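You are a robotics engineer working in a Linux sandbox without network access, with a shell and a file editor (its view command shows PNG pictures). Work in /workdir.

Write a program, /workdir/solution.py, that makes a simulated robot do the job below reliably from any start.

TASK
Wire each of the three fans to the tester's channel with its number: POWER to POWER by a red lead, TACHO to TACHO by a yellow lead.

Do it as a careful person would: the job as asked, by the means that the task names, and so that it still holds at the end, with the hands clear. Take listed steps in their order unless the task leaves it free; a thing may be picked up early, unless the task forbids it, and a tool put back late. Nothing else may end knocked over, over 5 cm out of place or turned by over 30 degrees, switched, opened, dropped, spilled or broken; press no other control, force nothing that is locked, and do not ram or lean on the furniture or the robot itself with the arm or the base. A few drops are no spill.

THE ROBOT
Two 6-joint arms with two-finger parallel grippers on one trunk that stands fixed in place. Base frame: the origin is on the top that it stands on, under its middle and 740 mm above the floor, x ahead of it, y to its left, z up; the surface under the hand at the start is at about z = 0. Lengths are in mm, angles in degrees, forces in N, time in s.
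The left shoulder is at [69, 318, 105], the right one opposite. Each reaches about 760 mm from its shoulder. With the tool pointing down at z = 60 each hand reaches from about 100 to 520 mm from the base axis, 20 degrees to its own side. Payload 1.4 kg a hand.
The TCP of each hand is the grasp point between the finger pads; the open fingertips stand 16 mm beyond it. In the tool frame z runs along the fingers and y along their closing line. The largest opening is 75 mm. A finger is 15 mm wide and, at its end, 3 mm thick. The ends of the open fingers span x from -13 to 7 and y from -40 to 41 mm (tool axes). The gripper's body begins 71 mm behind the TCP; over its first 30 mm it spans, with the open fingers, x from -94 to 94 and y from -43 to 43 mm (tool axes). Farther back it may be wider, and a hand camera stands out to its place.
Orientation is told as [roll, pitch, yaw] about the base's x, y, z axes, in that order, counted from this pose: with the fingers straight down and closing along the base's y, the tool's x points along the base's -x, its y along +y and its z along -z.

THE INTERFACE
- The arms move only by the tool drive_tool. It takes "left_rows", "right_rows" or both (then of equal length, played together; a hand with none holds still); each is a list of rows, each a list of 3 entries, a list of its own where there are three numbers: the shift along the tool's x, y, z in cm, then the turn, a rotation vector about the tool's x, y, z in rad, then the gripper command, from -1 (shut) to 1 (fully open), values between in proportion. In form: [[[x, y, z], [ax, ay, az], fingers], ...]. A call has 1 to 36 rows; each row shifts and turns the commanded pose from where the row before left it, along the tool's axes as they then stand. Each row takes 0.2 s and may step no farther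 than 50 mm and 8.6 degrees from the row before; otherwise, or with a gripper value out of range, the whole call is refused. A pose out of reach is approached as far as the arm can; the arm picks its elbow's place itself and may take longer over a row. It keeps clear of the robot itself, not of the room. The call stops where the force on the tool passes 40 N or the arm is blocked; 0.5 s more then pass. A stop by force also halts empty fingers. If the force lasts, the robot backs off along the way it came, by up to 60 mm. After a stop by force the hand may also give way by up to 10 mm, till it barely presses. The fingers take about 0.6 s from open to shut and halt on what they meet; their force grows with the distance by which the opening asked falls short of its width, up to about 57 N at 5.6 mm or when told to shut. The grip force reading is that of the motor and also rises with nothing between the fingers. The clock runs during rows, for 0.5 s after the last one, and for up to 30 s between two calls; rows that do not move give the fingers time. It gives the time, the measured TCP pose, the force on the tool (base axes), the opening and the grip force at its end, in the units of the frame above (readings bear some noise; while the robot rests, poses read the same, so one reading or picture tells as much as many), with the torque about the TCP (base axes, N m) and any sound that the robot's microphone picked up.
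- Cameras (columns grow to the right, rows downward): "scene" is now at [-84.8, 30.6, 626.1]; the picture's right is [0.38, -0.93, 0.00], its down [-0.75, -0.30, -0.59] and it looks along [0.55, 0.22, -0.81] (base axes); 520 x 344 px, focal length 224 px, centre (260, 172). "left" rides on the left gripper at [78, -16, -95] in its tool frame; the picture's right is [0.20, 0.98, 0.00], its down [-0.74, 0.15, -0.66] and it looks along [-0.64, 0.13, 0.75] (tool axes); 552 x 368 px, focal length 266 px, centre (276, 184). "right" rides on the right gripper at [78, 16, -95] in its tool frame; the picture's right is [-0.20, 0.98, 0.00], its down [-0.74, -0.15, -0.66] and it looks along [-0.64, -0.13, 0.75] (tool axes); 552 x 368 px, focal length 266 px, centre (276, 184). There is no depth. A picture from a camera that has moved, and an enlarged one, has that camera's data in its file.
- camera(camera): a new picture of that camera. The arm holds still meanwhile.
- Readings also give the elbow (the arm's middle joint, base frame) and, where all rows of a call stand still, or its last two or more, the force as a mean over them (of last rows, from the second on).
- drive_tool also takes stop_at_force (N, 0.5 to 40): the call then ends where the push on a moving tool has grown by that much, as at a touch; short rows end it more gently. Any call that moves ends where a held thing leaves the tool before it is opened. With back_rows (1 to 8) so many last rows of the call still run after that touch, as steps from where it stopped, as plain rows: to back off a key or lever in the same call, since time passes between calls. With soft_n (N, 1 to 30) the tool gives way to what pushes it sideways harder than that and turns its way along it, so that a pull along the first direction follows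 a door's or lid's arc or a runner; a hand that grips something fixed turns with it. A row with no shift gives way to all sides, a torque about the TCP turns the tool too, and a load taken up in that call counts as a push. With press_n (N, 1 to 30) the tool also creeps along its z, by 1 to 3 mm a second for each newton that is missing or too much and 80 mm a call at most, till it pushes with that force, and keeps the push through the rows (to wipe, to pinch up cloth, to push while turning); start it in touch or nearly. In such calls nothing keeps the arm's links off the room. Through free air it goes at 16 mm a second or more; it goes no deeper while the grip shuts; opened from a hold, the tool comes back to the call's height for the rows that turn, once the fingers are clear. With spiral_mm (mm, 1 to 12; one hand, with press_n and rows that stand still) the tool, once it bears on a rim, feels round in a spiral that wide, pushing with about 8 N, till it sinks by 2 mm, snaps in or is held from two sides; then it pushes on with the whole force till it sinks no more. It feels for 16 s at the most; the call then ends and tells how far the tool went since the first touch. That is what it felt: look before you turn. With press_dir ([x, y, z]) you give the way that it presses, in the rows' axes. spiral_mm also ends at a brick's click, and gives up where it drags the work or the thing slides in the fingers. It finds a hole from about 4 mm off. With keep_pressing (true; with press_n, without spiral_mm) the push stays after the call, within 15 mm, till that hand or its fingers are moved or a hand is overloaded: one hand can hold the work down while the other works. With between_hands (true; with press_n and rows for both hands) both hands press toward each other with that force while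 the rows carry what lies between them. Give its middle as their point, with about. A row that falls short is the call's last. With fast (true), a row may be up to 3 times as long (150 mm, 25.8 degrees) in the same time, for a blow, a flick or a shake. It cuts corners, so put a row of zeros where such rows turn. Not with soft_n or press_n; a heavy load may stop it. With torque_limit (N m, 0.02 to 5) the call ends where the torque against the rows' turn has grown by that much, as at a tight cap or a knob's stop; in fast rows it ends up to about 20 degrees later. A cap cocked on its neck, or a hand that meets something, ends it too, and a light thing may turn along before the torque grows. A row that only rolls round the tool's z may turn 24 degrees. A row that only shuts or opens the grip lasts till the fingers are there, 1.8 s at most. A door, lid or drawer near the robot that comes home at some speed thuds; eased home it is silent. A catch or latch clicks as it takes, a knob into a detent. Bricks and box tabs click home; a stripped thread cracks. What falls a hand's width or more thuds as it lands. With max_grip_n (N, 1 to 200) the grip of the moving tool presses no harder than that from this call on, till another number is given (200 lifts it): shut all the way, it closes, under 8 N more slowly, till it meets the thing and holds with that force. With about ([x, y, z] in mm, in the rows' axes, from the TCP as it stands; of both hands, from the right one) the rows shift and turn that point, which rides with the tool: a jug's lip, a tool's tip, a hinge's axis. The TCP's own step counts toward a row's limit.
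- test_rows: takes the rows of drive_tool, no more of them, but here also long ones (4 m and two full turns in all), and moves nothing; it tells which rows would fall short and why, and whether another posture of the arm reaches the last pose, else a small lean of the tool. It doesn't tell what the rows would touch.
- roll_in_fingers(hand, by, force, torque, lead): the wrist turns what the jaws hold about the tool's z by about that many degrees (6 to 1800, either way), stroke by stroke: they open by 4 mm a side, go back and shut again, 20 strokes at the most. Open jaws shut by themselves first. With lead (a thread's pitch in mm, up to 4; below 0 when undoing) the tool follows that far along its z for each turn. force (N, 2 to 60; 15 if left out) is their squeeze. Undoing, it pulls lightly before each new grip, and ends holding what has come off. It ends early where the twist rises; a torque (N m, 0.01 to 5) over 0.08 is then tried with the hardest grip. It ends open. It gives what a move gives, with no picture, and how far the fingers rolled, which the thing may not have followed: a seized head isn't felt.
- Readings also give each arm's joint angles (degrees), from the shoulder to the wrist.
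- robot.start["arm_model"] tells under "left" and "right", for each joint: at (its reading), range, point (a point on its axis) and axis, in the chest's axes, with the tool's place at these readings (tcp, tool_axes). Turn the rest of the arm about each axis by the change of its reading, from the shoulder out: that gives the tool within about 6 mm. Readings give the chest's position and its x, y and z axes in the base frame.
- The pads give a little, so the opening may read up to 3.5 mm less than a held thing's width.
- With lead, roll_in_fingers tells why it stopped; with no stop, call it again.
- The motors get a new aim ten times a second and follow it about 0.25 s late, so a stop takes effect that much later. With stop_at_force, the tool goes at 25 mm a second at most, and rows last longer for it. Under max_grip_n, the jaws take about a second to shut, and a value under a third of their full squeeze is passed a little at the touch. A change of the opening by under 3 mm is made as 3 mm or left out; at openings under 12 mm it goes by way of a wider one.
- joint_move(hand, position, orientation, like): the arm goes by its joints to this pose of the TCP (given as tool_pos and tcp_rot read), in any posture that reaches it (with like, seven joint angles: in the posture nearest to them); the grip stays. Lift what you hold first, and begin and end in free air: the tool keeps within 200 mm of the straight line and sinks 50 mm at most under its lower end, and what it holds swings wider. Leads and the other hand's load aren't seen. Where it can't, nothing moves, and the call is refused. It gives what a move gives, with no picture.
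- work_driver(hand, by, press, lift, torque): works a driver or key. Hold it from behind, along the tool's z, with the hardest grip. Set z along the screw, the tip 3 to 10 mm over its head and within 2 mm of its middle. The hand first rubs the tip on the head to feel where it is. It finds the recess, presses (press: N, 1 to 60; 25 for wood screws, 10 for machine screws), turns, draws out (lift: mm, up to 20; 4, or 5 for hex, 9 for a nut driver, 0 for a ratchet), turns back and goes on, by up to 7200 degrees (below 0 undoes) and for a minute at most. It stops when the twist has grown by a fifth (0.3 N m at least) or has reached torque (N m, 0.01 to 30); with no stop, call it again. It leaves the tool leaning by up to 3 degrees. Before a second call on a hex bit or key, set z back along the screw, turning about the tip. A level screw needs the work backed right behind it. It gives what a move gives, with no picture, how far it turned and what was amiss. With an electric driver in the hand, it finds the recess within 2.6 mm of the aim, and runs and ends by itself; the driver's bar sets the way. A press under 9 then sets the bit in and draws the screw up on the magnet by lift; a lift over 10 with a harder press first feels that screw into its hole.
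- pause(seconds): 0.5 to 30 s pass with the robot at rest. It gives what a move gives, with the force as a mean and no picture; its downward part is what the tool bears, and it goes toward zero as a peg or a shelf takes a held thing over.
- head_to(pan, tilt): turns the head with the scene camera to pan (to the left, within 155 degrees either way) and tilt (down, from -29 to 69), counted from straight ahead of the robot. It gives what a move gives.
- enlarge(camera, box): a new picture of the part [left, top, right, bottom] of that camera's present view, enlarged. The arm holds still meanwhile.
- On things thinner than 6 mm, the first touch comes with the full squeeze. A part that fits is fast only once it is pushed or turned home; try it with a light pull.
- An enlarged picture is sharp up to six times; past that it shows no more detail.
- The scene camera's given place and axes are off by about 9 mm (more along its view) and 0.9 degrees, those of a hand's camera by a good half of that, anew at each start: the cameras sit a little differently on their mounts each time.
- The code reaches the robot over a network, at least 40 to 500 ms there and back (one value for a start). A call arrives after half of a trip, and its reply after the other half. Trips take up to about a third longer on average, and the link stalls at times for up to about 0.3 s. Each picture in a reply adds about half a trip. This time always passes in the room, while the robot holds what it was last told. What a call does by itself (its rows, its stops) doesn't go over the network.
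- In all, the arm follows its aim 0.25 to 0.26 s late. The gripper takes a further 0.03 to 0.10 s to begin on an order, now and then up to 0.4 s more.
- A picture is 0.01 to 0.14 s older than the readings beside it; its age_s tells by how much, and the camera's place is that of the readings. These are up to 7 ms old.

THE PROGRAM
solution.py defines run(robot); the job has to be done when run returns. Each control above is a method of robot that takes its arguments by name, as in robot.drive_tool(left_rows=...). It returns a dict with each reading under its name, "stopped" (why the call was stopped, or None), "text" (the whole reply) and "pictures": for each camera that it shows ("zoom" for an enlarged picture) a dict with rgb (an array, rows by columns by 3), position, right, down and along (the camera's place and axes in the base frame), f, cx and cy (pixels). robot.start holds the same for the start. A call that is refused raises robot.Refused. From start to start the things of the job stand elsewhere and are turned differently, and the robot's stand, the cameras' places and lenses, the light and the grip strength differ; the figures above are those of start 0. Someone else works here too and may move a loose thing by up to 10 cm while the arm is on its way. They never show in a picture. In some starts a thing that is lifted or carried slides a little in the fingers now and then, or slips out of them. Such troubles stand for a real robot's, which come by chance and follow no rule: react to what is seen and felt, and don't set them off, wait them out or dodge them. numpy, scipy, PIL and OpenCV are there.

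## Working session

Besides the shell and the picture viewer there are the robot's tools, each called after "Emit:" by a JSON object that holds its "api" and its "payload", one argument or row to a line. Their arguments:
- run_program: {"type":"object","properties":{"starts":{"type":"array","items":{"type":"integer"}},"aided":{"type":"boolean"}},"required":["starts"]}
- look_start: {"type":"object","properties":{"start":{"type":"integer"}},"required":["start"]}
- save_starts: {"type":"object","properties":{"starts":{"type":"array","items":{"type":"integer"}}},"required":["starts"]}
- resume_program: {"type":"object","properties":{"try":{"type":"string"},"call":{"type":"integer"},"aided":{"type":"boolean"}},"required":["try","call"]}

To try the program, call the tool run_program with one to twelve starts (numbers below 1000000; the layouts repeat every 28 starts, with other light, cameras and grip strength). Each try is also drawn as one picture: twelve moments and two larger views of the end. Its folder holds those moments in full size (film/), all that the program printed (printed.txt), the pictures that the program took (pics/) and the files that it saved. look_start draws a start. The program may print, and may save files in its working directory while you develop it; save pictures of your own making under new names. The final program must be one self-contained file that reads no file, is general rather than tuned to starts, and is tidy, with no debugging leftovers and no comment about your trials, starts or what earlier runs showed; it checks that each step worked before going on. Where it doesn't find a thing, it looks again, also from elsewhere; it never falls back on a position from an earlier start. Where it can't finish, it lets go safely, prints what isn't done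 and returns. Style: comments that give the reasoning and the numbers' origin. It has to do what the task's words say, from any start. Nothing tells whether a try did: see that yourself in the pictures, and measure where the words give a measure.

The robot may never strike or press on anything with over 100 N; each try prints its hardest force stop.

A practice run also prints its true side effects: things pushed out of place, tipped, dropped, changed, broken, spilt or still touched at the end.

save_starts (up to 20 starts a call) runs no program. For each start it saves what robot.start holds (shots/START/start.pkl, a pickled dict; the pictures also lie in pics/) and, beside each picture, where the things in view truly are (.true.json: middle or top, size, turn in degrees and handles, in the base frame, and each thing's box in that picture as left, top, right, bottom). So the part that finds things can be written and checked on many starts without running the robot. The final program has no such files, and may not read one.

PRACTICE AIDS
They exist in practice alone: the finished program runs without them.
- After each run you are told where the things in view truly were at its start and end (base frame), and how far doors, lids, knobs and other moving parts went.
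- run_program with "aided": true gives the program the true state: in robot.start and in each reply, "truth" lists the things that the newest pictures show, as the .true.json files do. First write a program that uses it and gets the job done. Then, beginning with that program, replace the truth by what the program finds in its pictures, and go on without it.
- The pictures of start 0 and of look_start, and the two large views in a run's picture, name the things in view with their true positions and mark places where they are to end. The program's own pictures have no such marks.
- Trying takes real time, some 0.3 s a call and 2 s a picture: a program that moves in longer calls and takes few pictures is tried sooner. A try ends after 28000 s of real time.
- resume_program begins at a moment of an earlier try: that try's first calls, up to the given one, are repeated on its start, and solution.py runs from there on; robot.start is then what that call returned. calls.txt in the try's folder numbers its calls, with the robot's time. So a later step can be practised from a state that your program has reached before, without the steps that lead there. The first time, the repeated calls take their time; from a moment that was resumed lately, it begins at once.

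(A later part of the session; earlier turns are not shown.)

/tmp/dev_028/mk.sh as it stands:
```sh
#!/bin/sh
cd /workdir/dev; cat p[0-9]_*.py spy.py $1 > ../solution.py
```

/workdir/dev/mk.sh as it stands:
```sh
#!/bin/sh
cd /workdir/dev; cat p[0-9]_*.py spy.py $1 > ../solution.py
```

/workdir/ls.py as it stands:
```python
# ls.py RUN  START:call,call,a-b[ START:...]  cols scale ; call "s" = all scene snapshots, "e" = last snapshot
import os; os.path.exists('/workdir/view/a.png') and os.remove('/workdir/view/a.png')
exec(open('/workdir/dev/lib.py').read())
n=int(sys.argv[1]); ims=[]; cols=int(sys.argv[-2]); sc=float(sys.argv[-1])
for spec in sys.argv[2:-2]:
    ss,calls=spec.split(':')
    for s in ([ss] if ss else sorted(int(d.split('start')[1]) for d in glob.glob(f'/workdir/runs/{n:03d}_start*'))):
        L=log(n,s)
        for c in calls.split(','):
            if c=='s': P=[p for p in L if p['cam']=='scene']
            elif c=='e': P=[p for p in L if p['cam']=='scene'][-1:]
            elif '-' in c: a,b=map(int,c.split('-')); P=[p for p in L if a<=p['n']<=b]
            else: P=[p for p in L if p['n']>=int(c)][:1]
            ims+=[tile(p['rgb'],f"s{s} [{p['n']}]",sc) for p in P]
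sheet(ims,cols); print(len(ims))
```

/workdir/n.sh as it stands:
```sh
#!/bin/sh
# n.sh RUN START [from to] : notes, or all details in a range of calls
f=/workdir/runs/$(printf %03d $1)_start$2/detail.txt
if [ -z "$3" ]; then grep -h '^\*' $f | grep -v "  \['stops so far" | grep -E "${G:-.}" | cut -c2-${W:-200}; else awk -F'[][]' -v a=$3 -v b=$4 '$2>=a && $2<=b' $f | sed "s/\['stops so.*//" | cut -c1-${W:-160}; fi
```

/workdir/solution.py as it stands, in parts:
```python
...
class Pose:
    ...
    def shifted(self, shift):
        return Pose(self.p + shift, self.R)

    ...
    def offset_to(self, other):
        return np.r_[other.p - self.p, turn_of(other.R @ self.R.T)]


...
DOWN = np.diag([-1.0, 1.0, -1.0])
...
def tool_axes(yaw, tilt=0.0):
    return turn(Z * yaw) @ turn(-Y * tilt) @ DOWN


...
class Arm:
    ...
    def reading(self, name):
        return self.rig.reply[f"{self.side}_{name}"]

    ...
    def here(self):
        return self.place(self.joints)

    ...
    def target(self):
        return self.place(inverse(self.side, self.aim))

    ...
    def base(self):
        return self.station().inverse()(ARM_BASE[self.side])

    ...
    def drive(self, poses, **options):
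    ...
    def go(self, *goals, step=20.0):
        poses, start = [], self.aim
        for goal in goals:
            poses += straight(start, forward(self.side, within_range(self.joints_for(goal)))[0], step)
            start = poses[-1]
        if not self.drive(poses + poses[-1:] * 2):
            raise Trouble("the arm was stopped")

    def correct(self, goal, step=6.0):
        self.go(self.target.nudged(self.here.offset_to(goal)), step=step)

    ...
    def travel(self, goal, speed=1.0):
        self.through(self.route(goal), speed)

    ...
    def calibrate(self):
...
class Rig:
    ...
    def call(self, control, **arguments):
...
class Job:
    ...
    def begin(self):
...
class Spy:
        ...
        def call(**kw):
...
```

View /workdir/view/a.png

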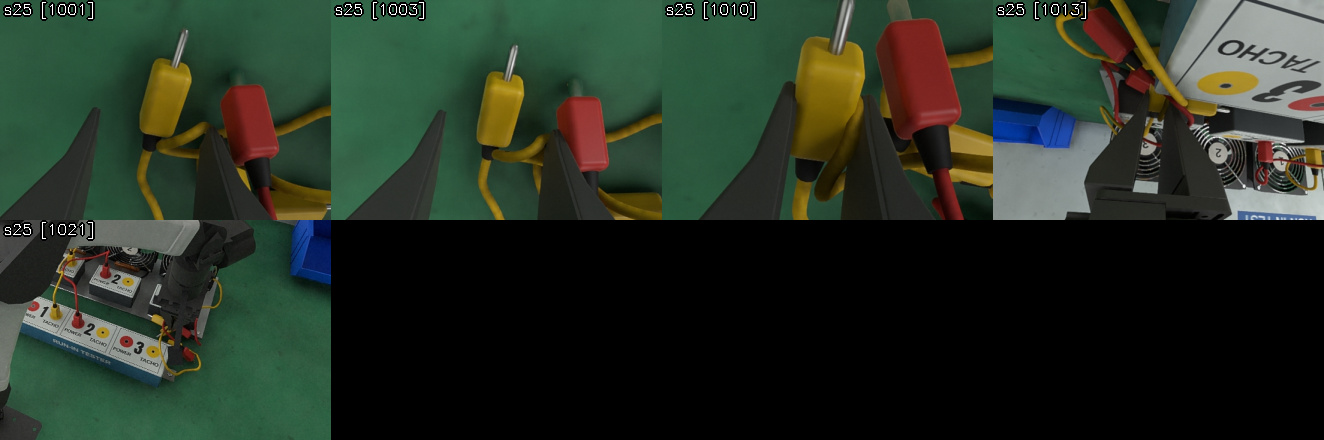

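```bash
cd /workdir; W=210 ./n.sh 34 26 | grep -v -E 'push y|EXC' | sed -n '13,36p'; echo == 12; W=250 ./n.sh 34 12 | grep -B4 -A4 TROUBLE | grep -v EXC; echo == 18;  W=200 ./n.sh 34 18 | grep -v EXC | tail -22; echo; for s in 4 5 21 22 23 27 20 16 26 12; do G='inspect|GAVE' W=260 ./n.sh 34 $s; done
```

```text
[168] survey 1 [y(62,251,7)@136q100]
[170] grasp y(61,252,8)@137q100 yaw -43 tilt/lean [-0.  0.] cost 36
[207] insert ('tester', 1, 'yellow') yaw 0 tip [ 0.6  0.  -2. ] 0.3 0 -> [  1.1   0.2 -14.3] True
[214] grasp r(345,188,9)@-89q100 yaw 91 tilt/lean [-23. -29.] cost 138
[222] TROUBLE missed the red plug
[228] survey 1 [r(347,197,7)@96q73]
[228] tow left [999, 999]
[228] TROUBLE no way to grip the red plug
[245] survey 6 []
[245] TROUBLE can't find a loose end of the red lead
[264] survey 6 []
[264] TROUBLE can't find a loose end of the red lead
[282] survey 6 [y(246,-254,7)@-74q86]
[282] TROUBLE can't find a loose end of the red lead
[302] survey 6 []
[302] TROUBLE can't find a loose end of the red lead
[309] survey 2 [y(-37,-271,9)@78q100, y(-83,-261,9)@78q100, r(98,-308,7)@91q100, r(146,-307,7)@91q100, y(201,-269,7)@107q100, y(247,-254,9)@107q100]
[311] grasp y(-88,-262,10)@78q100 yaw -101 tilt/lean [-10.   9.] cost 34
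[320] draw out to [  -3. -231.    7.] -125 66
[357] insert ('fan', 2, 'yellow') yaw 0 tip [ 0.2  0.1 -3.3] 0.1 0 -> [  0.2   0.1 -14.2] True
[372] survey 2 [y(47,-220,9)@-154q93, r(146,-306,7)@92q100, y(200,-268,9)@107q100, y(245,-253,9)@107q100]
[374] grasp y(46,-219,13)@-153/s19r-1q92 yaw 26 tilt/lean [-9. -1.] cost 18
[409] insert ('tester', 2, 'yellow') yaw 0 tip [ 0.1  0.1 -2.1] 0.2 0 -> [  0.2  -0.1 -13.8] True
[414] grasp r(97,-309,11)@91q100 yaw -92 tilt/lean [10. 19.] cost 78
== 12
[267] grasp r(67,307,9)@133q100 yaw -47 tilt/lean [0. 2.] cost 37
[294] push y 140.0 p0 91 tilt -10 [ 2.  3. -0.] [ 43. -20. -10.] -> [-4. -0. 27.] 35
[306] insert ('tester', 1, 'red') yaw -20 tip [ 0.9  0.6 -0.5] 0.2 0 -> [  2.   -0.5 -10. ] True
[308] drive l t612.5 [-22. 134.  67.] yaw -20 tilt 41 F[0.2, -0.7, -1.0] w25.9   ["left hand out of reach, approached as far as the arm can=row 2 (row 2: the arm would meet the robot's body; short by 7.0 mm and 0.0 degrees)"]
[308] TROUBLE the arm was stopped
[310] drive l t613.8 [-21. 134.  68.] yaw -20 tilt 41 F[0.0, -0.4, -1.0] w25.9   ["left hand out of reach, approached as far as the arm can=row 1 (row 1: the arm would meet the robot's body; short by 6.0 mm and 0.0 degrees)"]
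[317] survey 2 [y(285,-255,9)@105q100, y(239,-268,9)@105q100, y(-21,-290,8)@69q100, y(23,-307,9)@69q100, r(123,-264,7)@73q100, r(76,-249,7)@73q100]
[319] grasp y(-27,-291,10)@68q100 yaw -112 tilt/lean [ 0. 10.] cost 41
== 18
[491] survey 1 [r(39,-218,6)@-158q100, y(253,-253,7)@80q100, y(301,-262,8)@80q100]
[493] grasp r(38,-219,7)@-158q100 yaw 22 tilt/lean [-0.  1.] cost 33
[518] push y -140.0 p0 91 tilt -10 [ 2. -0.  0.] [ 29. -19.  -6.] -> [-4.  0. 31.] 25
[534] insert ('tester', 3, 'red') yaw 0 tip [ 0.3  0.2 -0.8] 0.4 0 -> [ 0.4  0.1 -9.8] True
[537] tow right [74, 8]
[556] cord [ 231. -335.    2.] yaw -85 tilt/lean [-20.   0.] 2.7
[556] draw out to [ -52. -322.    7.] -140 53
[570] survey 1 [y(-50,-200,6)@148q100, y(-3,-282,7)@-121q100]
[572] grasp y(-53,-201,10)@147q100 yaw -33 tilt/lean [-10.  -0.] cost 22
[581] draw out to [ -52. -322.    7.] -140 13
[596] push y -140.0 p0 83 tilt -10 [2. 3. 1.] [15. -2. -4.] -> [-4.  0. 30.] 16
[618] insert ('fan', 3, 'yellow') yaw 0 tip [-0.8 -1.1 -1.1] 0.2 0 -> [  1.2   0.2 -10.5] False
[621] rocked True
[626] survey 1 [y(77,-241,8)@-160q100]
[628] grasp y(76,-242,14)@-161q100 yaw 19 tilt/lean [13.  0.] cost 64
[654] push y -140.0 p0 91 tilt -10 [ 2.  1. -0.] [ 31. -52.  -3.] -> [-7.  0. 25.] 35
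[672] insert ('tester', 3, 'yellow') yaw 0 tip [-0.2 -0.1 -1.4] 0.1 0 -> [  1.3   0.5 -13.9] True
[696] inspect 3 f2r[-0.7] t2r[-0.4] f1y[0.9] t1y[-0.] f1r[0.6] t1r[0.2] f2y[0.] t2y[0.2] f3r[2.1] t3r[1.1] f3y[5.8 4.7] t3y[0.3]
[707] TROUBLE missed the plug in TACHO of fan 3
[731] inspect 3 f2r[-0.6] t2r[-0.4] f1y[1.1] t1y[0.2] f1r[0.7] t1r[0.4] f2y[0.1] t2y[0.7] f3r[1.9] t3r[1.7] f3y[6.3 5. ] t3y[0.4]
[742] TROUBLE missed the plug in TACHO of fan 3
[766] inspect 3 f2r[-0.6] t2r[-0.3] f1y[0.9] t1y[0.1] f1r[0.5] t1r[0.3] f2y[0.2] t2y[0.6] f3r[2.1] t3r[1.6] f3y[6.6 5.4] t3y[0.5]

[639] GAVE UP no place to look from
[634] GAVE UP no place to look from
[770] inspect 3 f2r[-0.3] t2r[-0.6] f1y[0.4] t1y[0.8] f1r[0.9] t1r[-0.3] f2y[0.1] t2y[0.3] f3r[0.7] t3r[-0.1] f3y[0.3] t3y[0.3]
[678] inspect 2 f2r[-0.5] t2r[0.5] f1y[0.6] t1y[-0.3] f1r[1.] t1r[-0.3] f2y[-0.2] t2y[-0.2] f3r[-0.2] t3r[1.2] f3y[-0.2] t3y[-1.1]
[664] inspect 5 f2r[-0.] t2r[0.9] f1y[0.7] t1y[-0.1] f1r[-0.5] t1r[-0.2] f2y[0.3] t2y[0.8] f3r[1.7] t3r[2.] f3y[0.2] t3y[-0.1]
[693] inspect 4 f2r[-0.4] t2r[3.8 4. ] f1y[1.2] t1y[0.] f1r[0.9] t1r[-0.1] f2y[-0.3] t2y[0.2] f3r[0.4] t3r[2.4] f3y[0.3] t3y[0.]
[742] inspect 3 f2r[-0.7] f1y[0.6] t1y[0.2] f1r[0.3] t1r[-0.2] f2y[0.3] t2y[0.4] f3r[0.5] t3r[2.3] f3y[0.4] t3y[-0.1] t2r[-0.3]
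[697] inspect 5 f2r[-0.1] t2r[-0.1] f1y[0.7] t1y[0.4] f1r[0.3] t1r[-0.1] f2y[-0.] t2y[0.3] f3r[-0.1] t3r[-0.3] f3y[-0.9] t3y[-0.1]
[1150] inspect 7 f2r[-0.1] t2r[-0.7] f1y[-0.3] t1y[0.3] f1r[0.6] t1r[-1.4] f3r[1.] t3r[-1.8] f3y[0.2] t3y[-0.9] f2y[-0.] t2y[-0.3]
[653] inspect 4 f2r[-0.4] t2r[-0.5] f1y[0.8] t1y[0.1] f2y[0.] t2y[0.2] f3r[-0.1] t3r[2.6 2.4] f3y[0.3] t3y[0.]
[787] inspect 3 f2r[0.4] t2r[-0.1] f1y[1.1] t1y[-0.1] f2y[-0.2] t2y[0.1] f3r[-0.3] t3r[2.] f3y[-0.] t3y[0.1] f1r[1.2] t1r[-0.2]
[662] inspect 5 f2r[-0.5] t2r[-0.7] f1y[0.6] t1y[-0.1] f1r[1.2] t1r[-1.4] f2y[0.] t2y[0.2] f3r[0.8] t3r[0.6] f3y[0.6] t3y[0.8]
```

```bash
cd /workdir; W=170 ./n.sh 34 16 | grep -v -E 'EXC' | sed -n '31,90p'
```

```text
[360] rocked True
[374] survey 2 [r(44,-245,8)@83q100, r(-4,-240,6)@83q100, y(250,-248,11)@81q100, y(2,-183,10)@-144q96, y(204,-240,9)@79q100]
[376] grasp y(1,-179,8)@-145/s12r-2q86 yaw -133 tilt/lean [-13.  -5.] cost 127
[385] lay y(110,-245,7)@45q0 pitch -87 cost 47
[396] grasp y(105,-252,9)@-47/s-1r-25q90 yaw -56 tilt/lean [20. 25.] cost 78
[405] lay y(110,-245,7)@45q0 pitch -70 cost 47
[416] grasp y(108,-250,9)@-37/s-1r-22q91 yaw -49 tilt/lean [27. 22.] cost 76
[425] lay y(110,-245,7)@45q0 pitch -62 cost 47
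[427] lay y(140,-245,7)@45q0 pitch -62 cost 68
[437] grasp y(141,-249,10)@-20/s-2r-24q91 yaw -32 tilt/lean [27. 24.] cost 75
[446] lay y(110,-245,7)@45q0 pitch -62 cost 47
[448] lay y(140,-245,7)@45q0 pitch -62 cost 68
[458] grasp y(144,-249,10)@-19/s-2r-24q90 yaw -31 tilt/lean [27. 24.] cost 75
[467] lay y(110,-245,7)@45q0 pitch -62 cost 47
[469] lay y(140,-245,7)@45q0 pitch -62 cost 68
[479] grasp y(140,-248,10)@-22/s-2r-24q91 yaw -34 tilt/lean [27. 24.] cost 76
[488] lay y(110,-245,7)@45q0 pitch -62 cost 47
[490] lay y(140,-245,7)@45q0 pitch -62 cost 71
[492] lay y(20,-215,7)@30q0 pitch -62 cost 114
[502] grasp y(34,-209,4)@-30q98 yaw -31 tilt/lean [21.  1.] cost 78
[511] lay y(110,-245,7)@45q0 pitch -70 cost 47
[521] grasp y(111,-245,9)@-15/s-0r-8q95 yaw -19 tilt/lean [28.  8.] cost 76
[530] lay y(110,-245,7)@45q0 pitch -65 cost 47
[532] lay y(140,-245,7)@45q0 pitch -65 cost 68
[542] grasp y(140,-249,8)@-3q97 yaw -161 tilt/lean [-30.  -5.] cost 50
[568] push y -140.0 p0 65 tilt -5 [2. 3. 0.] [ 22. -14.  -3.] -> [-1.  1. 37.] 19
[582] insert ('tester', 2, 'yellow') yaw 0 tip [ 0.1  0.1 -0.4] 0.2 0 -> [-0.5 -0.  -9.9] False
[585] rocked False
[593] TROUBLE lost sight of the yellow plug in the fingers
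[596] lay y(110,-245,7)@45q0 pitch 19 cost 47
[605] grasp y(112,-227,10)@45q87 yaw -133 tilt/lean [-24.   3.] cost 16
[628] push y -140.0 p0 58 tilt -4 [1. 3. 1.] [ 25. -10.  -5.] -> [-3.  0. 29.] 28
[643] insert ('tester', 2, 'yellow') yaw 20 tip [ 0.2 -0.  -2.1] 0.4 0 -> [  0.4  -0.2 -11.6] False
[646] rocked False
[667] insert ('tester', 2, 'yellow') yaw 20 tip [-0.2  0.  -2.3] 0.2 0 -> [ -0.1  -0.  -10.9] False
[670] rocked False
[696] insert ('tester', 2, 'yellow') yaw 20 tip [-0.  -1.1 -1. ] 0.2 0 -> [  0.5   0.  -11.4] False
[699] rocked False
[707] TROUBLE lost sight of the yellow plug in the fingers
[710] lay y(110,-245,7)@45q0 pitch 29 cost 47
[727] drive r t1637.0 [136. -28. 109.] yaw -0 tilt 19 F[0.2, 0.5, -1.3] w13.3   ['heard=pop']
[727] unplugged ('fan', 2, 'yellow') 13.3
[728] draw out to [ -52. -187.    7.] -140 89
[746] insert ('fan', 2, 'yellow') yaw 0 tip [ 0.1 -0.4 -1.3] 0.1 0 -> [  1.1   0.  -14.1] True
[750] grasp r(3,-241,11)@80q100 yaw -100 tilt/lean [-10.  -0.] cost 22
[759] draw out to [ -21. -301.    7.] -130 3
[776] push y -140.0 p0 80 tilt -10 [ 2.  3. -0.] [ 24. -11.  -5.] -> [-3. -0. 30.] 21
[790] insert ('fan', 3, 'red') yaw 0 tip [ 0.9  0.1 -1.2] 0.4 0 -> [  1.2  -0.  -10.2] True
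[798] survey 1 [r(33,-224,8)@-155q100, y(250,-247,9)@80q100, y(203,-239,9)@81q100]
[800] grasp r(36,-225,9)@-155q100 yaw 25 tilt/lean [0. 1.] cost 31
[824] push y -140.0 p0 92 tilt -10 [ 2. -1.  0.] [ 28. -14.  -6.] -> [-4.  0. 28.] 27
[842] insert ('tester', 3, 'red') yaw 0 tip [ 0.3 -0.1 -1. ] 0.1 0 -> [ 0.7 -0.2 -9.8] True
[848] grasp y(203,-244,9)@80q100 yaw -101 tilt/lean [-30.  20.] cost 61
[857] draw out to [ -37. -338.    7.] -135 5
[872] push y -140.0 p0 57 tilt -4 [-0.  1.  1.] [15. -3. -3.] -> [-1.  0. 33.] 20
[890] insert ('fan', 3, 'yellow') yaw 0 tip [-0.1 -0.1 -2.4] 0.3 0 -> [  0.6  -0.2 -13.9] True
[897] survey 1 [y(72,-167,9)@-5q93, y(52,-226,9)@-152q100]
[899] grasp y(52,-228,8)@-153q100 yaw 27 tilt/lean [9. 1.] cost 61
[922] push y -140.0 p0 100 tilt -10 [ 2.  3. -0.] [ 25. -13.  -6.] -> [-5. -0. 31.] 24
[938] insert ('tester', 3, 'yellow') yaw 10 tip [ 0.4 -0.5 -1.3] 0.3 0 -> [  0.1  -0.2 -13.7] True
```

```bash
cd /workdir/dev; cat > e30.py <<'E'
def run(robot):
    global SPY
    SPY=Spy(robot); np.set_printoptions(suppress=True)
    job=Job(SPY); job.begin(); arm=job.arm; rig=job.rig
    arm.calibrate()
    place=np.array([-100,0,0.])
    for y,mode in ((-230,'none'),(-230,'relief'),(-230,'stop'),(-230,'stop2'),(-230,'joint')):
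        up=Pose([-90,y*np.sign(arm.base[1]+1e-3)*-1*-1,90],tool_axes(0,20))
        up=Pose([-80,-100,90],tool_axes(0,20))
        arm.opening=0
        arm.travel(up,0.6); print(mode,'free lag',arm.target.offset_to(arm.here).round(1))
        arm.go(up.shifted(-50*Z),step=8); arm.correct(up.shifted(-70*Z),step=4)
        d=(arm.aim.R.T@-Z).tolist()
        arm.drive([arm.aim]*28,press_n=25,press_dir=d)
        if mode=='none': print(rig.reply['text'][-900:])
        print(' pressed',arm.reading('wrist_force'),arm.here.p.round(1),rig.reply['stopped'])
        if mode=='relief':
            arm.drive([arm.aim]*7,press_n=1,press_dir=d)
        if mode=='stop':
            arm.drive([arm.aim.shifted(-Z*k) for k in (1,2,3,4,5,6,7,8)],stop_at_force=0.5)
        if mode=='stop2':
            arm.drive([arm.aim]*10,press_n=25,press_dir=d,spiral_mm=1)
        print(' after',arm.reading('wrist_force'),arm.here.p.round(1),rig.reply['stopped'],rig.reply['clock'])
        arm.aim=arm.read
        arm.go(arm.target.shifted(100*Z),step=12)
        print(' lifted lag',arm.target.offset_to(arm.here).round(1))
        p=arm.aim
        try:
            rig.call('joint_move',hand=arm.side,position=p.p.tolist(),orientation=Rotation.from_matrix(p.R@DOWN.T).as_euler('xyz',degrees=True).tolist())
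            print(' joint_move lag',arm.target.offset_to(arm.here).round(1),rig.reply['clock'])
        except Trouble as e: print(e)
E
sh mk.sh e30.py; python3 names.py ../solution.py
```

```text
undefined set()
unused ['run', 'do', 'save']
 local unused run {'place'}
```

Emit:
{"api": "run_program", "payload": {
  "starts": [25]
}}

```text
start 25: the program ran to its end; ended at 143 s after 41 calls; force stops 0; side effects: none; picture: runs/035_start25/film.png
truly, at the start (base frame, mm): red test lead middle [174.0, 442.0, 3.0]; red plug middle [224.0, 352.0, 7.0], turned -104.0 degrees; red test lead middle [393.0, -180.0, 3.0]; red plug middle [350.0, -86.0, 7.0], turned -75.0 degrees; red plug middle [397.0, -76.0, 7.0], turned -62.0 degrees; yellow test lead middle [299.0, -125.0, 3.0]; yellow plug middle [265.0, -25.0, 7.0], turned -83.0 degrees; yellow plug middle [313.0, -21.0, 7.0], turned -90.0 degrees; yellow test lead middle [424.0, 559.0, 3.0]; yellow plug middle [374.0, 465.0, 7.0], turned -99.0 degrees; yellow plug middle [420.0, 453.0, 7.0], turned -115.0 degrees; yellow test lead middle [483.0, -129.0, 3.0]; yellow plug middle [482.0, -23.0, 7.0], turned 77.0 degrees; yellow plug middle [529.0, -34.0, 7.0], turned 77.0 degrees; blue run-in bench bin middle [705.0, -225.0, 50.0], turned -88.0 degrees; yellow run-in bench bin middle [705.0, -390.0, 50.0], turned -93.0 degrees
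truly, at the end (base frame, mm): red test lead middle [174.0, 442.0, 3.0]; red plug middle [178.0, 338.0, 7.0], turned -64.0 degrees; red plug middle [224.0, 352.0, 7.0], turned -104.0 degrees; red test lead middle [393.0, -180.0, 3.0]; red plug middle [350.0, -86.0, 7.0], turned -75.0 degrees; red plug middle [397.0, -76.0, 7.0], turned -62.0 degrees; red test lead middle [602.0, 453.0, 3.0]; yellow test lead middle [299.0, -125.0, 3.0]; yellow plug middle [265.0, -25.0, 7.0], turned -83.0 degrees; yellow plug middle [313.0, -21.0, 7.0], turned -90.0 degrees; yellow test lead middle [424.0, 559.0, 3.0]; yellow plug middle [374.0, 465.0, 7.0], turned -99.0 degrees; yellow plug middle [420.0, 453.0, 7.0], turned -115.0 degrees; yellow test lead middle [483.0, -129.0, 3.0]; yellow plug middle [482.0, -23.0, 7.0], turned 77.0 degrees; yellow plug middle [529.0, -34.0, 7.0], turned 77.0 degrees
none free lag [-0.3  0.4  1.5 -0.3  0.2 -0.1]
clock: 37.9
left_tool_pos: [204.7, 100.7, 13.4]
left_tcp_rot: [0.0, -20.3, -0.8]
left_wrist_force: [-4.4, 3.4, 27.3]
left_mean force: [-3.74, 3.15, 24.47]
left_ft_torque: [-0.01, 0.09, 0.08]
left_width: 0.0
left_grip_force: 44.3
left_joint angles: [57.2, -5.4, 0.0, 135.2, 38.6, 106.8, 54.7]
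left_elbow: [57.0, 304.0, 368.0]
right_tool_pos: [381.8, -296.6, 204.3]
right_tcp_rot: [0.4, -12.7, 0.0]
right_wrist_force: [0.7, 0.2, -0.8]
right_mean force: [0.13, -0.01, -0.61]
right_ft_torque: [-0.01, -0.03, -0.02]
right_width: 75.0
right_grip_force: 0.0
right_joint angles: [0.4, 11.8, 0.0, 72.2, 83.2, 89.6, 0.3]
right_elbow: [134.2, -299.1, 362.9]
left joints allow a turn about the tool's z of: [190.0, -60.0]
chest position: [-0.2, 0.0, 105.0]
chest axes: [[1.0, 0.0, 0.0002], [0.0, 1.0, 0.0001], [-0.0002, -0.0001, 1.0]]
head pan, tilt: [24.1, 47.4]
 pressed [-4.4, 3.4, 27.3] [ -79.3 -100.3   13.4] None
 after [-4.4, 3.4, 27.3] [ -79.3 -100.3   13.4] None 37.9
 lifted lag [  0.7  -0.5 -29.    0.5   0.4   0.6]
 joint_move lag [ 0.4  0.  -1.6  0.3  0.2  0.3] 43.0
relief free lag [ 0.2  1.   1.2  0.2 -0.1 -0.2]
 pressed [-4.3, 3.8, 28.0] [ -80.2 -100.6   13.5] None
 after [-2.2, 2.0, 7.5] [ -79.7 -100.7   16.4] None 59.9
 lifted lag [  0.5  -0.5 -11.4   0.8   0.6   0.6]
 joint_move lag [ 0.6  0.3 -2.   0.1  0.3  0.2] 64.9
stop free lag [-0.2  0.8  3.4  0.1 -0.  -0.2]
 pressed [-3.6, 2.6, 27.7] [-81.  -99.2  13.5] None
 after [0.1, 1.7, 2.1] [-83.3 -96.2  17.5] stopped in row 2 (left hand): the force on the tool changed by as much as was asked; the commanded pose now lies on the row's line, as far along as the tool got 80.8
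 lifted lag [ 1.7 -2.8 -5.4 -0.4  0.   0.8]
 joint_move lag [ 0.7  0.2 -1.4  0.1  0.2  0.1] 85.9
stop2 free lag [-0.5  0.   2.7 -0.1  0.  -0.2]
 pressed [-3.0, 2.3, 25.9] [ -79.9 -100.1   13.7] None
 after [-0.9, 3.7, 8.9] [ -80.2 -101.2   16.2] None 117.8
 lifted lag [ -1.    4.3 -16.    1.7   1.5   0. ]
 joint_move lag [ 0.3  0.5 -1.9  0.1  0.3 -0.1] 122.8
joint free lag [ 0.5  0.7  2.3 -0.2 -0.3 -0.1]
 pressed [-3.6, 3.4, 26.9] [ -80.5 -100.    13.6] None
 after [-3.6, 3.4, 26.9] [ -80.5 -100.    13.6] None 137.4
 lifted lag [  0.    0.1 -28.6   0.3   0.3   0.6]
 joint_move lag [ 0.6  0.4 -1.7  0.1  0.2  0.2] 142.6
```

```bash
cd /workdir; W=170 ./n.sh 34 18 612 624; W=170 ./n.sh 34 18 697 708; grep proud runs/034_start18/detail.txt | grep "'fan', 3, 'yellow'"; python3 ls.py 34 18:617,621,691,695,700,702,704,e 16:581,585,587,594,643,646,699,701 4 0.7
```

```text
[612] orient 132
[612] set in [-1.  -1.2 -1.1]
[613] drive l t1271.6 [ 127. -162.   86.] yaw 0 tilt 16 F[1.3, -0.4, 1.7] w13.0   
[614] orient 131
[614] set in [-0.8 -1.1 -1.1]
[615] drive l t1273.3 [ 127. -162.   86.] yaw 0 tilt 16 F[-2.2, 1.9, 1.0] w13.0   
[616] orient 130
[616] set in [-0.8 -1.1 -1.1]
[617] drive l t1280.8 [ 128. -161.   76.] yaw -0 tilt 17 F[0.1, 0.3, -2.3] w13.0 {'press_n': 25, 'spiral_mm': 4} stopped in row 10 (left hand): it sank and bears again, o
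[618] orient 121
*[618] insert ('fan', 3, 'yellow') yaw 0 tip [-0.8 -1.1 -1.1] 0.2 0 -> [  1.2   0.2 -10.5] False
[619] drive l t1287.8 [ 130. -161.   65.] yaw -1 tilt 19 F[-5.7, 4.5, 26.1] w13.3 {'press_n': 25}  ['heard=snap']
[620] drive l t1289.9 [ 131. -161.   70.] yaw -1 tilt 18 F[-8.9, 5.6, 11.9] w13.3 {'press_n': 1}  
[621] orient 114
*[621] rocked True
[622] drive l t1291.5 [ 132. -162.   62.] yaw -1 tilt 18 F[-1.7, 0.4, 12.6] w26.3   
[623] drive l t1295.0 [  94. -161.  100.] yaw -1 tilt 16 F[0.2, 0.0, -1.8] w26.3   
[624] drive l t1300.8 [  81. -230.  180.] yaw 65 tilt -9 F[2.1, -0.6, 0.3] w74.9   
[697] drive l t1421.4 [ 116. -184.  214.] yaw 2 tilt 25 F[2.8, -2.0, 1.6] w26.3   
[698] drive l t1423.6 [  90. -162.  144.] yaw -0 tilt 19 F[2.8, -3.1, 0.9] w26.3   
[699] orient 150
[700] drive l t1427.3 [ 120. -162.  107.] yaw 0 tilt 20 F[0.3, -0.4, -0.3] w26.3   
[701] orient 117
[702] drive l t1430.2 [ 134. -161.   78.] yaw -0 tilt 20 F[-1.1, 0.6, 0.6] w26.3   
[703] orient 101
[704] drive l t1432.0 [ 135. -161.   77.] yaw -0 tilt 20 F[-2.2, 1.1, 0.2] w26.3   
[705] drive l t1433.2 [ 135. -161.   77.] yaw -0 tilt 20 F[0.3, -0.8, 1.0] w17.7 {'max_grip_n': 60}  
[706] drive l t1434.3 [ 135. -161.   77.] yaw -0 tilt 20 F[-1.2, 0.3, -0.7] w25.7   
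[707] drive l t1437.9 [  91. -162.  141.] yaw -0 tilt 19 F[0.6, -0.5, -1.2] w25.7   
*[707] TROUBLE missed the plug in TACHO of fan 3
*[707] EXC 
[685] proud ('fan', 3, 'yellow') 5.8 0.76
[693] proud ('fan', 3, 'yellow') 4.7 1.0
[720] proud ('fan', 3, 'yellow') 6.3 0.73
[728] proud ('fan', 3, 'yellow') 5.0 0.99
[755] proud ('fan', 3, 'yellow') 6.6 0.83
[763] proud ('fan', 3, 'yellow') 5.4 0.98
16
```

View /workdir/view/a.png

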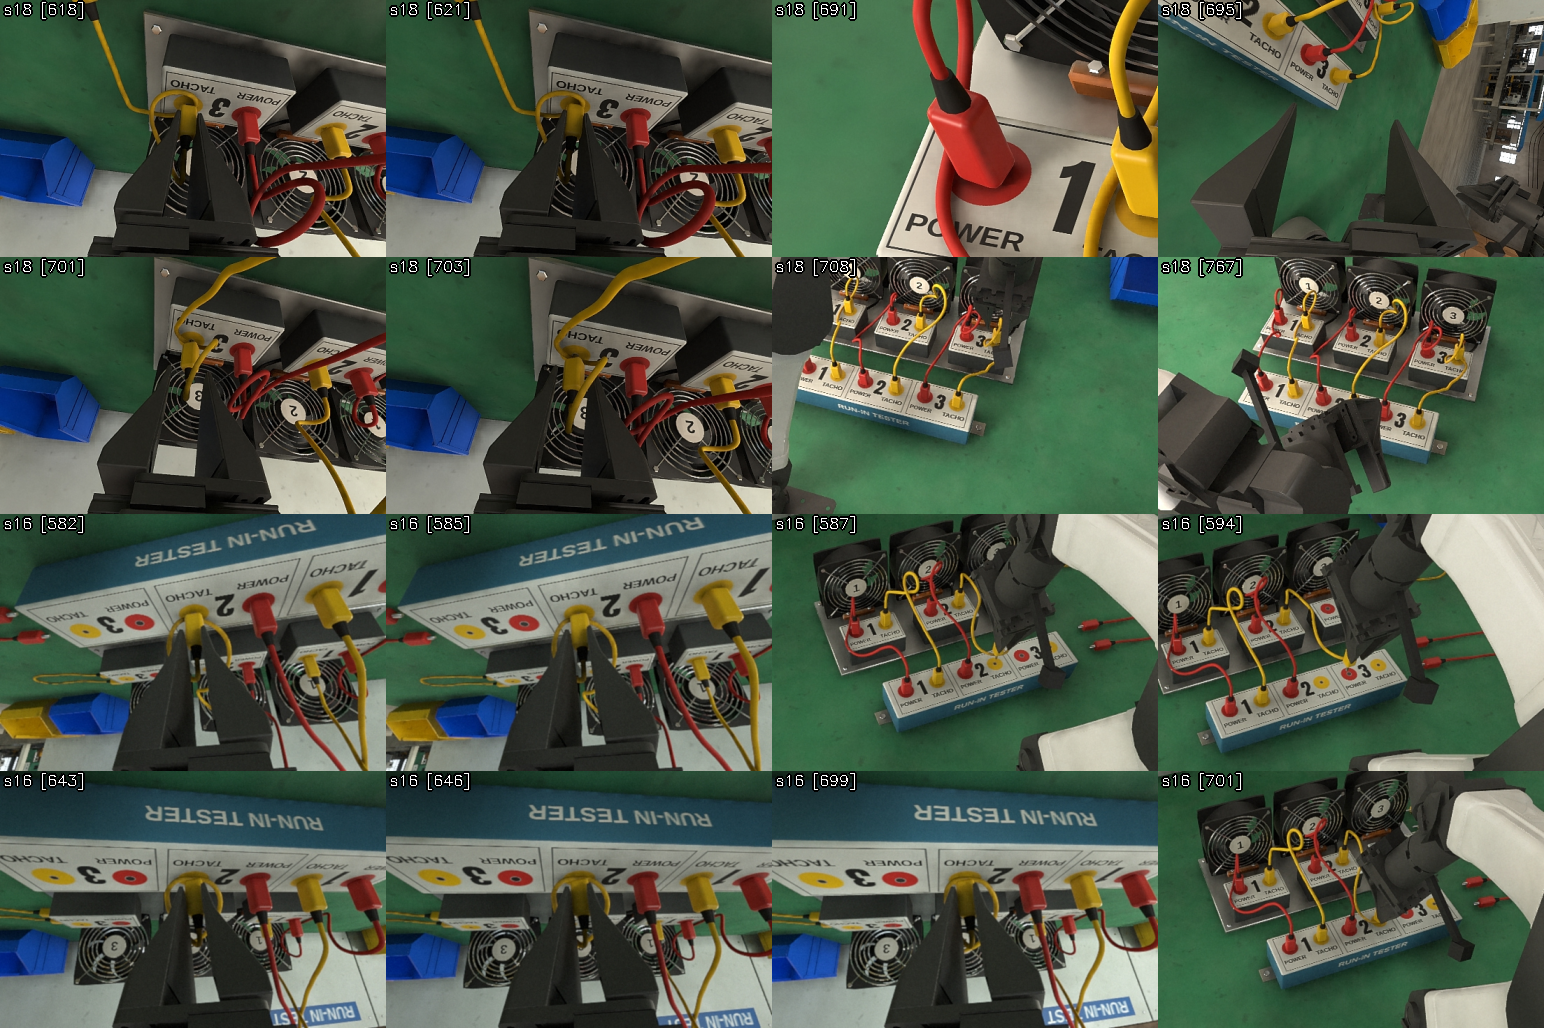

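```bash
cd /workdir; grep -h "^\*.*insert (" runs/02[5-9]_*/detail.txt runs/03[0-4]_*/detail.txt | wc -l; for f in runs/02[5-9]_* runs/03[0-4]_*; do [ -f $f/detail.txt ] && grep -h "^\*.*\(insert (.*False\|rocked\)" $f/detail.txt | sed "s|^|${f#runs/} |; s/yaw.*->//" ; done | cut -c1-110 | awk '/rocked/{printf " %s", $NF; next}{printf "\n%s",$0}'; echo; python3 ls.py 34 16:569,571,587,594,630,632,648,701 4 0.7; cp view/a.png view/b.png;  python3 ls.py 34 18:582,584,596,598,600,602,604,606 4 0.7
```

```text
362

027_start3 *[343] insert ('fan', 1, 'red')  [1.6 0.2 6.7] False
028_start10 *[155] insert ('fan', 1, 'yellow')  [  0.8   0.2 -10.8] False True
028_start14 *[351] insert ('fan', 2, 'yellow')  [  0.9  -0.1 -10.7] False True
028_start14 *[536] insert ('fan', 3, 'yellow')  [  3.   -0.7 -11.9] False True
028_start14 *[588] insert ('tester', 3, 'yellow')  [ 8.3 -3.9  0.4] False
028_start17 *[161] insert ('fan', 1, 'yellow')  [  2.1  -0.3 -11.5] False True
028_start17 *[662] insert ('fan', 3, 'yellow')  [  2.7  -1.8 -11.3] False True
028_start24 *[155] insert ('fan', 1, 'yellow')  [  2.1   0.8 -11.3] False True
028_start6 *[300] insert ('tester', 1, 'red')  [ 0.9  0.3 -7.5] False True
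028_start6 *[560] insert ('fan', 3, 'yellow')  [ 1.4 -0.8 -1.4] False
028_start6 *[584] insert ('fan', 3, 'yellow')  [  0.9  -0.2 -10.5] False True
028_start8 *[352] insert ('fan', 2, 'yellow')  [  1.   -0.1 -10.9] False True
028_start8 *[403] insert ('tester', 2, 'yellow')  [  1.5  -0.1 -13.3] False True
028_start8 *[678] insert ('tester', 3, 'yellow')  [  0.8  -0.3 -10.4] False True
028_start9 *[354] insert ('fan', 1, 'red')  [ 2.9  0.4 -0.5] False
028_start9 *[552] insert ('tester', 2, 'yellow')  [  1.5   0.  -11.3] False True
028_start9 *[700] insert ('fan', 3, 'yellow')  [  0.5  -0.5 -10.4] False True
030_start12 *[60] insert ('fan', 2, 'red')  [ 3.9 -0.7 -1.8] False
030_start12 *[336] insert ('tester', 1, 'red')  [-1.2 -0.7  5. ] False
030_start12 *[360] insert ('tester', 1, 'red')  [ 0.5  0.2 -3.2] False
030_start13 *[152] insert ('fan', 2, 'yellow')  [ 0.6  0.  -9.3] False True
030_start15 *[146] insert ('fan', 1, 'yellow')  [  0.6   0.1 -10.1] False True
030_start18 *[143] insert ('fan', 1, 'yellow')  [  1.5   0.3 -10.5] False True
030_start19 *[541] insert ('fan', 3, 'yellow')  [  0.9  -0.8 -10.4] False True
030_start19 *[590] insert ('tester', 3, 'yellow')  [ 0.2  0.  -9. ] False True
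030_start7 *[582] insert ('tester', 3, 'yellow')  [ 7.6 -1.8  0.2] False
030_start7 *[600] insert ('tester', 3, 'yellow')  [ 0.  -0.3 -0.7] False
030_start7 *[626] insert ('tester', 3, 'yellow')  [ 7.4 -3.6  0.3] False
030_start7 *[646] insert ('tester', 3, 'yellow')  [ 6.9 -4.1  0.1] False
034_start12 *[210] insert ('tester', 1, 'yellow')  [  1.3   0.5 -10.6] False True
034_start12 *[588] insert ('fan', 3, 'yellow')  [  1.2   0.  -11. ] False True
034_start16 *[357] insert ('fan', 2, 'yellow')  [  1.2  -0.1 -10.6] False True
034_start16 *[582] insert ('tester', 2, 'yellow')  [-0.5 -0.  -9.9] False False
034_start16 *[643] insert ('tester', 2, 'yellow')  [  0.4  -0.2 -11.6] False False
034_start16 *[667] insert ('tester', 2, 'yellow')  [ -0.1  -0.  -10.9] False False
034_start16 *[696] insert ('tester', 2, 'yellow')  [  0.5   0.  -11.4] False False
034_start18 *[377] insert ('fan', 2, 'yellow')  [  0.7   0.1 -10.3] False True
034_start18 *[618] insert ('fan', 3, 'yellow')  [  1.2   0.2 -10.5] False True
034_start20 *[643] insert ('tester', 3, 'yellow')  [ 1.3 -0.7  1.8] False False
034_start21 *[668] insert ('fan', 3, 'yellow')  [  6.9   4.5 -17.6] False True
034_start21 *[725] insert ('tester', 3, 'yellow')  [ 0.6 -0.1 -1. ] False False
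034_start22 *[220] insert ('tester', 1, 'yellow')  [ 2.  -0.5 -0.3] False False
034_start23 *[581] insert ('fan', 3, 'yellow')  [  1.2  -0.1 -10.8] False True
034_start25 *[900] insert ('fan', 3, 'yellow')  [  1.5  -0.1 -10.5] False True
034_start25 *[991] insert ('fan', 3, 'yellow')  [  0.9   0.3 -10.5] False True
034_start26 *[157] insert ('fan', 1, 'yellow')  [  1.    0.2 -10.6] False True
034_start27 *[378] insert ('fan', 2, 'yellow')  [ 0.4 -0.  -9.6] False True
8
8
```

View /workdir/view/b.png

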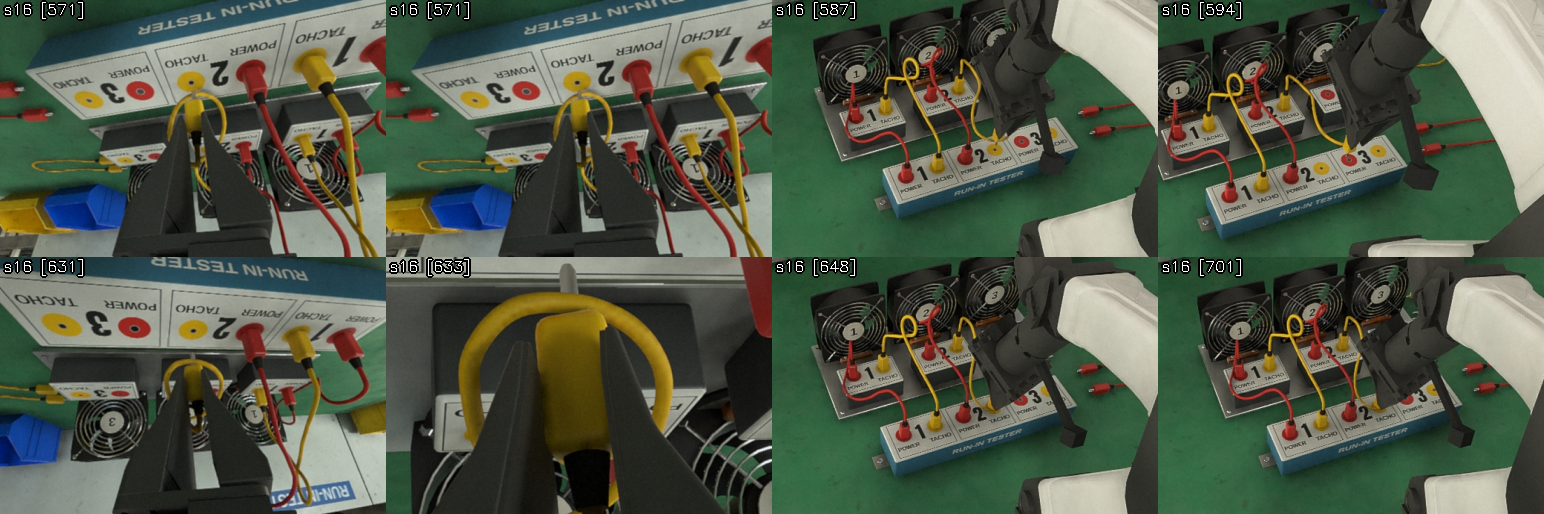

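View /workdir/view/a.png

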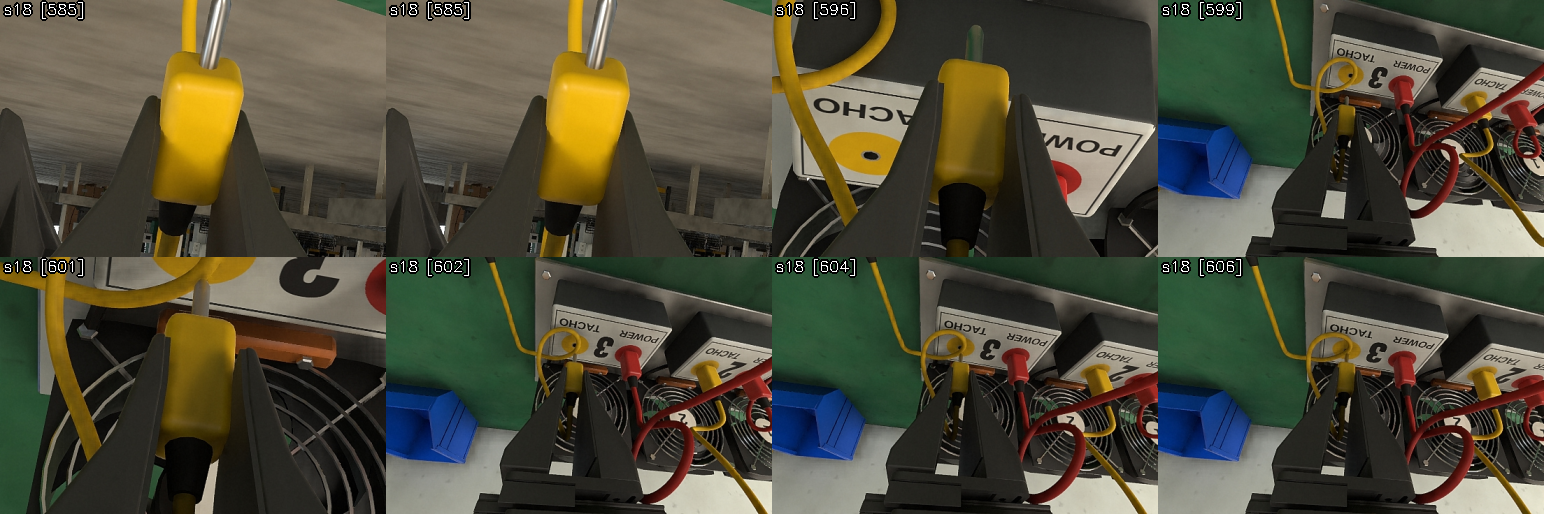

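```bash
cd /workdir; W=200 ./n.sh 34 26 | grep -v -E 'push y|EXC' | sed -n '1,1p;46,64p'; W=140 ./n.sh 34 26 210 228;  python3 ls.py 34 26:212,216,223,225,227,230,233,236 4 0.7; for f in runs/02[5-9]_* runs/03[0-4]_*; do [ -f $f/detail.txt ] && grep -h "^\*.*\(\] lay \|\] grasp \)" $f/detail.txt | grep -A1 "\] lay " | grep -v '^--' | sed "s|^|${f#runs/} |"; done | grep -v -E '034_start(25|16)' | cut -c1-120
```

```text
[16] survey 2 [r(344,189,7)@-90q100, r(296,189,7)@-89q89, r(-30,268,7)@-118q100, r(-70,296,6)@-114q100, y(26,275,9)@-93q100, y(72,274,8)@-90q100]
[540] grasp y(-13,-261,9)@-137q100 yaw 42 tilt/lean [-10.  -1.] cost 28
[549] draw out to [ -52. -322.    7.] -140 7
[580] insert ('fan', 3, 'yellow') yaw 20 tip [0.4 0.8 0.1] 0.3 0 -> [  0.5   0.2 -14. ] True
[588] survey 1 [y(4,-239,10)@-130q100]
[590] grasp y(0,-242,9)@-130/s2r18q92 yaw 52 tilt/lean [-8.  8.] cost 49
[630] insert ('tester', 3, 'yellow') yaw 20 tip [ 0.6 -0.3 -2.2] 0.2 0 -> [  1.2   0.3 -14.6] True
[653] inspect 4 f2r[-0.4] t2r[-0.5] f1y[0.8] t1y[0.1] f2y[0.] t2y[0.2] f3r[-0.1] t3r[2.6 2.4] f3y[0.3] t3y[0.]
[658] survey 2 [r(351,189,7)@-89q100, r(302,186,7)@-91q87]
[658] tow left [28, 999]
[668] cord [299. 244.   2.] yaw 115 tilt/lean [-20. -10.] 2.7
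[668] draw out to [ 15. 378.   7.] 120 0
[677] survey 1 [r(-25,225,7)@179q100]
[680] grasp r(-27,227,7)@178q100 yaw -1 tilt/lean [-20.   1.] cost 17
[689] draw out to [ 15. 378.   7.] 120 0
[718] insert ('fan', 1, 'red') yaw -20 tip [ 0.8 -0.2 -1.2] 0.3 0 -> [  1.   -0.2 -10.3] True
[726] survey 1 [r(53,266,7)@144q100]
[728] grasp r(53,268,7)@145q95 yaw -23 tilt/lean [1. 0.] cost 48
[766] insert ('tester', 1, 'red') yaw -20 tip [ 0.4  0.1 -1.4] 0.3 0 -> [ 1.2  0.1 -9.9] True
[787] inspect 3 f2r[0.4] t2r[-0.1] f1y[1.1] t1y[-0.1] f2y[-0.2] t2y[0.1] f3r[-0.3] t3r[2.] f3y[-0.] t3y[0.1] f1r[1.2] t1r[-0.2]
[211] drive l t452.0 [-432.  287.  399.] yaw 26 tilt -12 F[-1.2, -2.1, 2.5] w39.9   
[212] drive l t460.0 [225. 366. 125.] yaw 84 tilt -3 F[2.8, 3.1, 2.3] w39.9   
[213] drive l t464.3 [328. 206.  48.] yaw 95 tilt -23 F[-0.5, -0.7, 0.3] w39.9   
[214] relocate r(345,188,9)@-89q100
*[214] grasp r(345,188,9)@-89q100 yaw 91 tilt/lean [-23. -29.] cost 138
[215] drive l t466.8 [335. 198.  35.] yaw 91 tilt -23 F[-1.5, 0.7, -0.6] w39.9   
[216] relocate r(345,188,8)@-90q72
[217] drive l t469.1 [339. 193.  37.] yaw 90 tilt -23 F[0.9, 0.1, 0.2] w30.0   
[218] drive l t470.4 [341. 194.  40.] yaw 90 tilt -23 F[-2.0, -1.5, -0.8] w30.0   
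[219] drive l t472.6 [344. 195.  38.] yaw 90 tilt -23 F[-0.8, 0.4, 4.3] w29.6   
[219] descended [ -4.   -0.6 -19.    0.4   2.2   0.2]
[220] drive l t474.7 [344. 195.  31.] yaw 90 tilt -23 F[-0.3, -0.2, 1.1] w0.0 {'max_grip_n': 20}  
[221] drive l t476.4 [341. 194.  34.] yaw 91 tilt -23 F[3.6, 1.4, -0.1] w0.0   
[222] drive l t477.6 [345. 196.  38.] yaw 91 tilt -23 F[1.1, 0.4, 1.1] w30.0   
*[222] TROUBLE missed the red plug
*[222] EXC 
[224] drive l t479.9 [345. 198.  58.] yaw 91 tilt -23 F[-0.9, 0.4, -0.3] w30.0   
[225] drive l t480.9 [345. 198.  58.] yaw 91 tilt -23 F[-0.5, 0.2, -1.0] w30.0   
[226] drive l t489.4 [206. 185. 366.] yaw -63 tilt 5 F[6.7, -0.1, 8.0] w74.9   
[227] drive l t496.3 [ 25. 196. 216.] yaw -95 tilt -27 F[0.1, -0.4, 0.6] w74.9   
[228] orient 358
*[228] survey 1 [r(347,197,7)@96q73]
*[228] tow left [999, 999]
*[228] TROUBLE no way to grip the red plug
*[228] EXC 
8
027_start24 *[157] lay y(-10,275,7)@165q0 pitch 15 cost 4
027_start24 *[297] grasp y(-13,275,30)@174/s37r-1q76 yaw -7 tilt/lean [-18.  -1.] cost 0
027_start24 *[314] lay y(20,275,7)@180q0 pitch 36 cost 2
027_start3 *[349] lay r(20,275,7)@180q0 pitch 12 cost 2
027_start3 *[369] grasp r(22,267,10)@-147/s-1r-16q83 yaw 32 tilt/lean [-11.  -6.] cost 33
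028_start17 *[226] lay r(20,305,7)@120q0 pitch 82 cost 6
028_start17 *[235] grasp r(13,301,10)@138q93 yaw -43 tilt/lean [-17.  -2.] cost 21
028_start8 *[208] lay r(20,305,7)@120q0 pitch 63 cost 6
028_start8 *[219] grasp r(20,291,9)@152q100 yaw -28 tilt/lean [-20.   0.] cost 17
028_start8 *[549] lay y(-40,-275,7)@-150q0 pitch 10 cost 12
028_start8 *[563] grasp y(-24,-267,8)@-52q100 yaw -53 tilt/lean [43.  1.] cost 75
028_start8 *[576] lay y(-40,-275,7)@-150q0 pitch -48 cost 12
028_start8 *[579] lay y(20,-245,7)@30q0 pitch -48 cost 36
028_start8 *[589] grasp y(5,-268,10)@-1/s1r-19q92 yaw -174 tilt/lean [-29.  -9.] cost 36
028_start9 *[283] lay r(-10,275,7)@150q0 pitch 94 cost 9
028_start9 *[310] grasp r(-12,239,10)@-175q100 yaw 5 tilt/lean [-20.   0.] cost 17
028_start9 *[505] lay y(20,-215,7)@30q0 pitch -8 cost 92
028_start9 *[516] grasp y(40,-209,12)@-113q90 yaw 55 tilt/lean [3. 1.] cost 49
034_start21 *[286] lay r(20,305,7)@120q0 pitch -70 cost 6
034_start21 *[288] lay r(50,305,7)@120q0 pitch -70 cost 15
034_start21 *[290] lay r(-10,275,7)@135q0 pitch -70 cost 22
034_start21 *[298] grasp r(-25,306,7)@146q99 yaw -35 tilt/lean [-21.  -1.] cost 20
```

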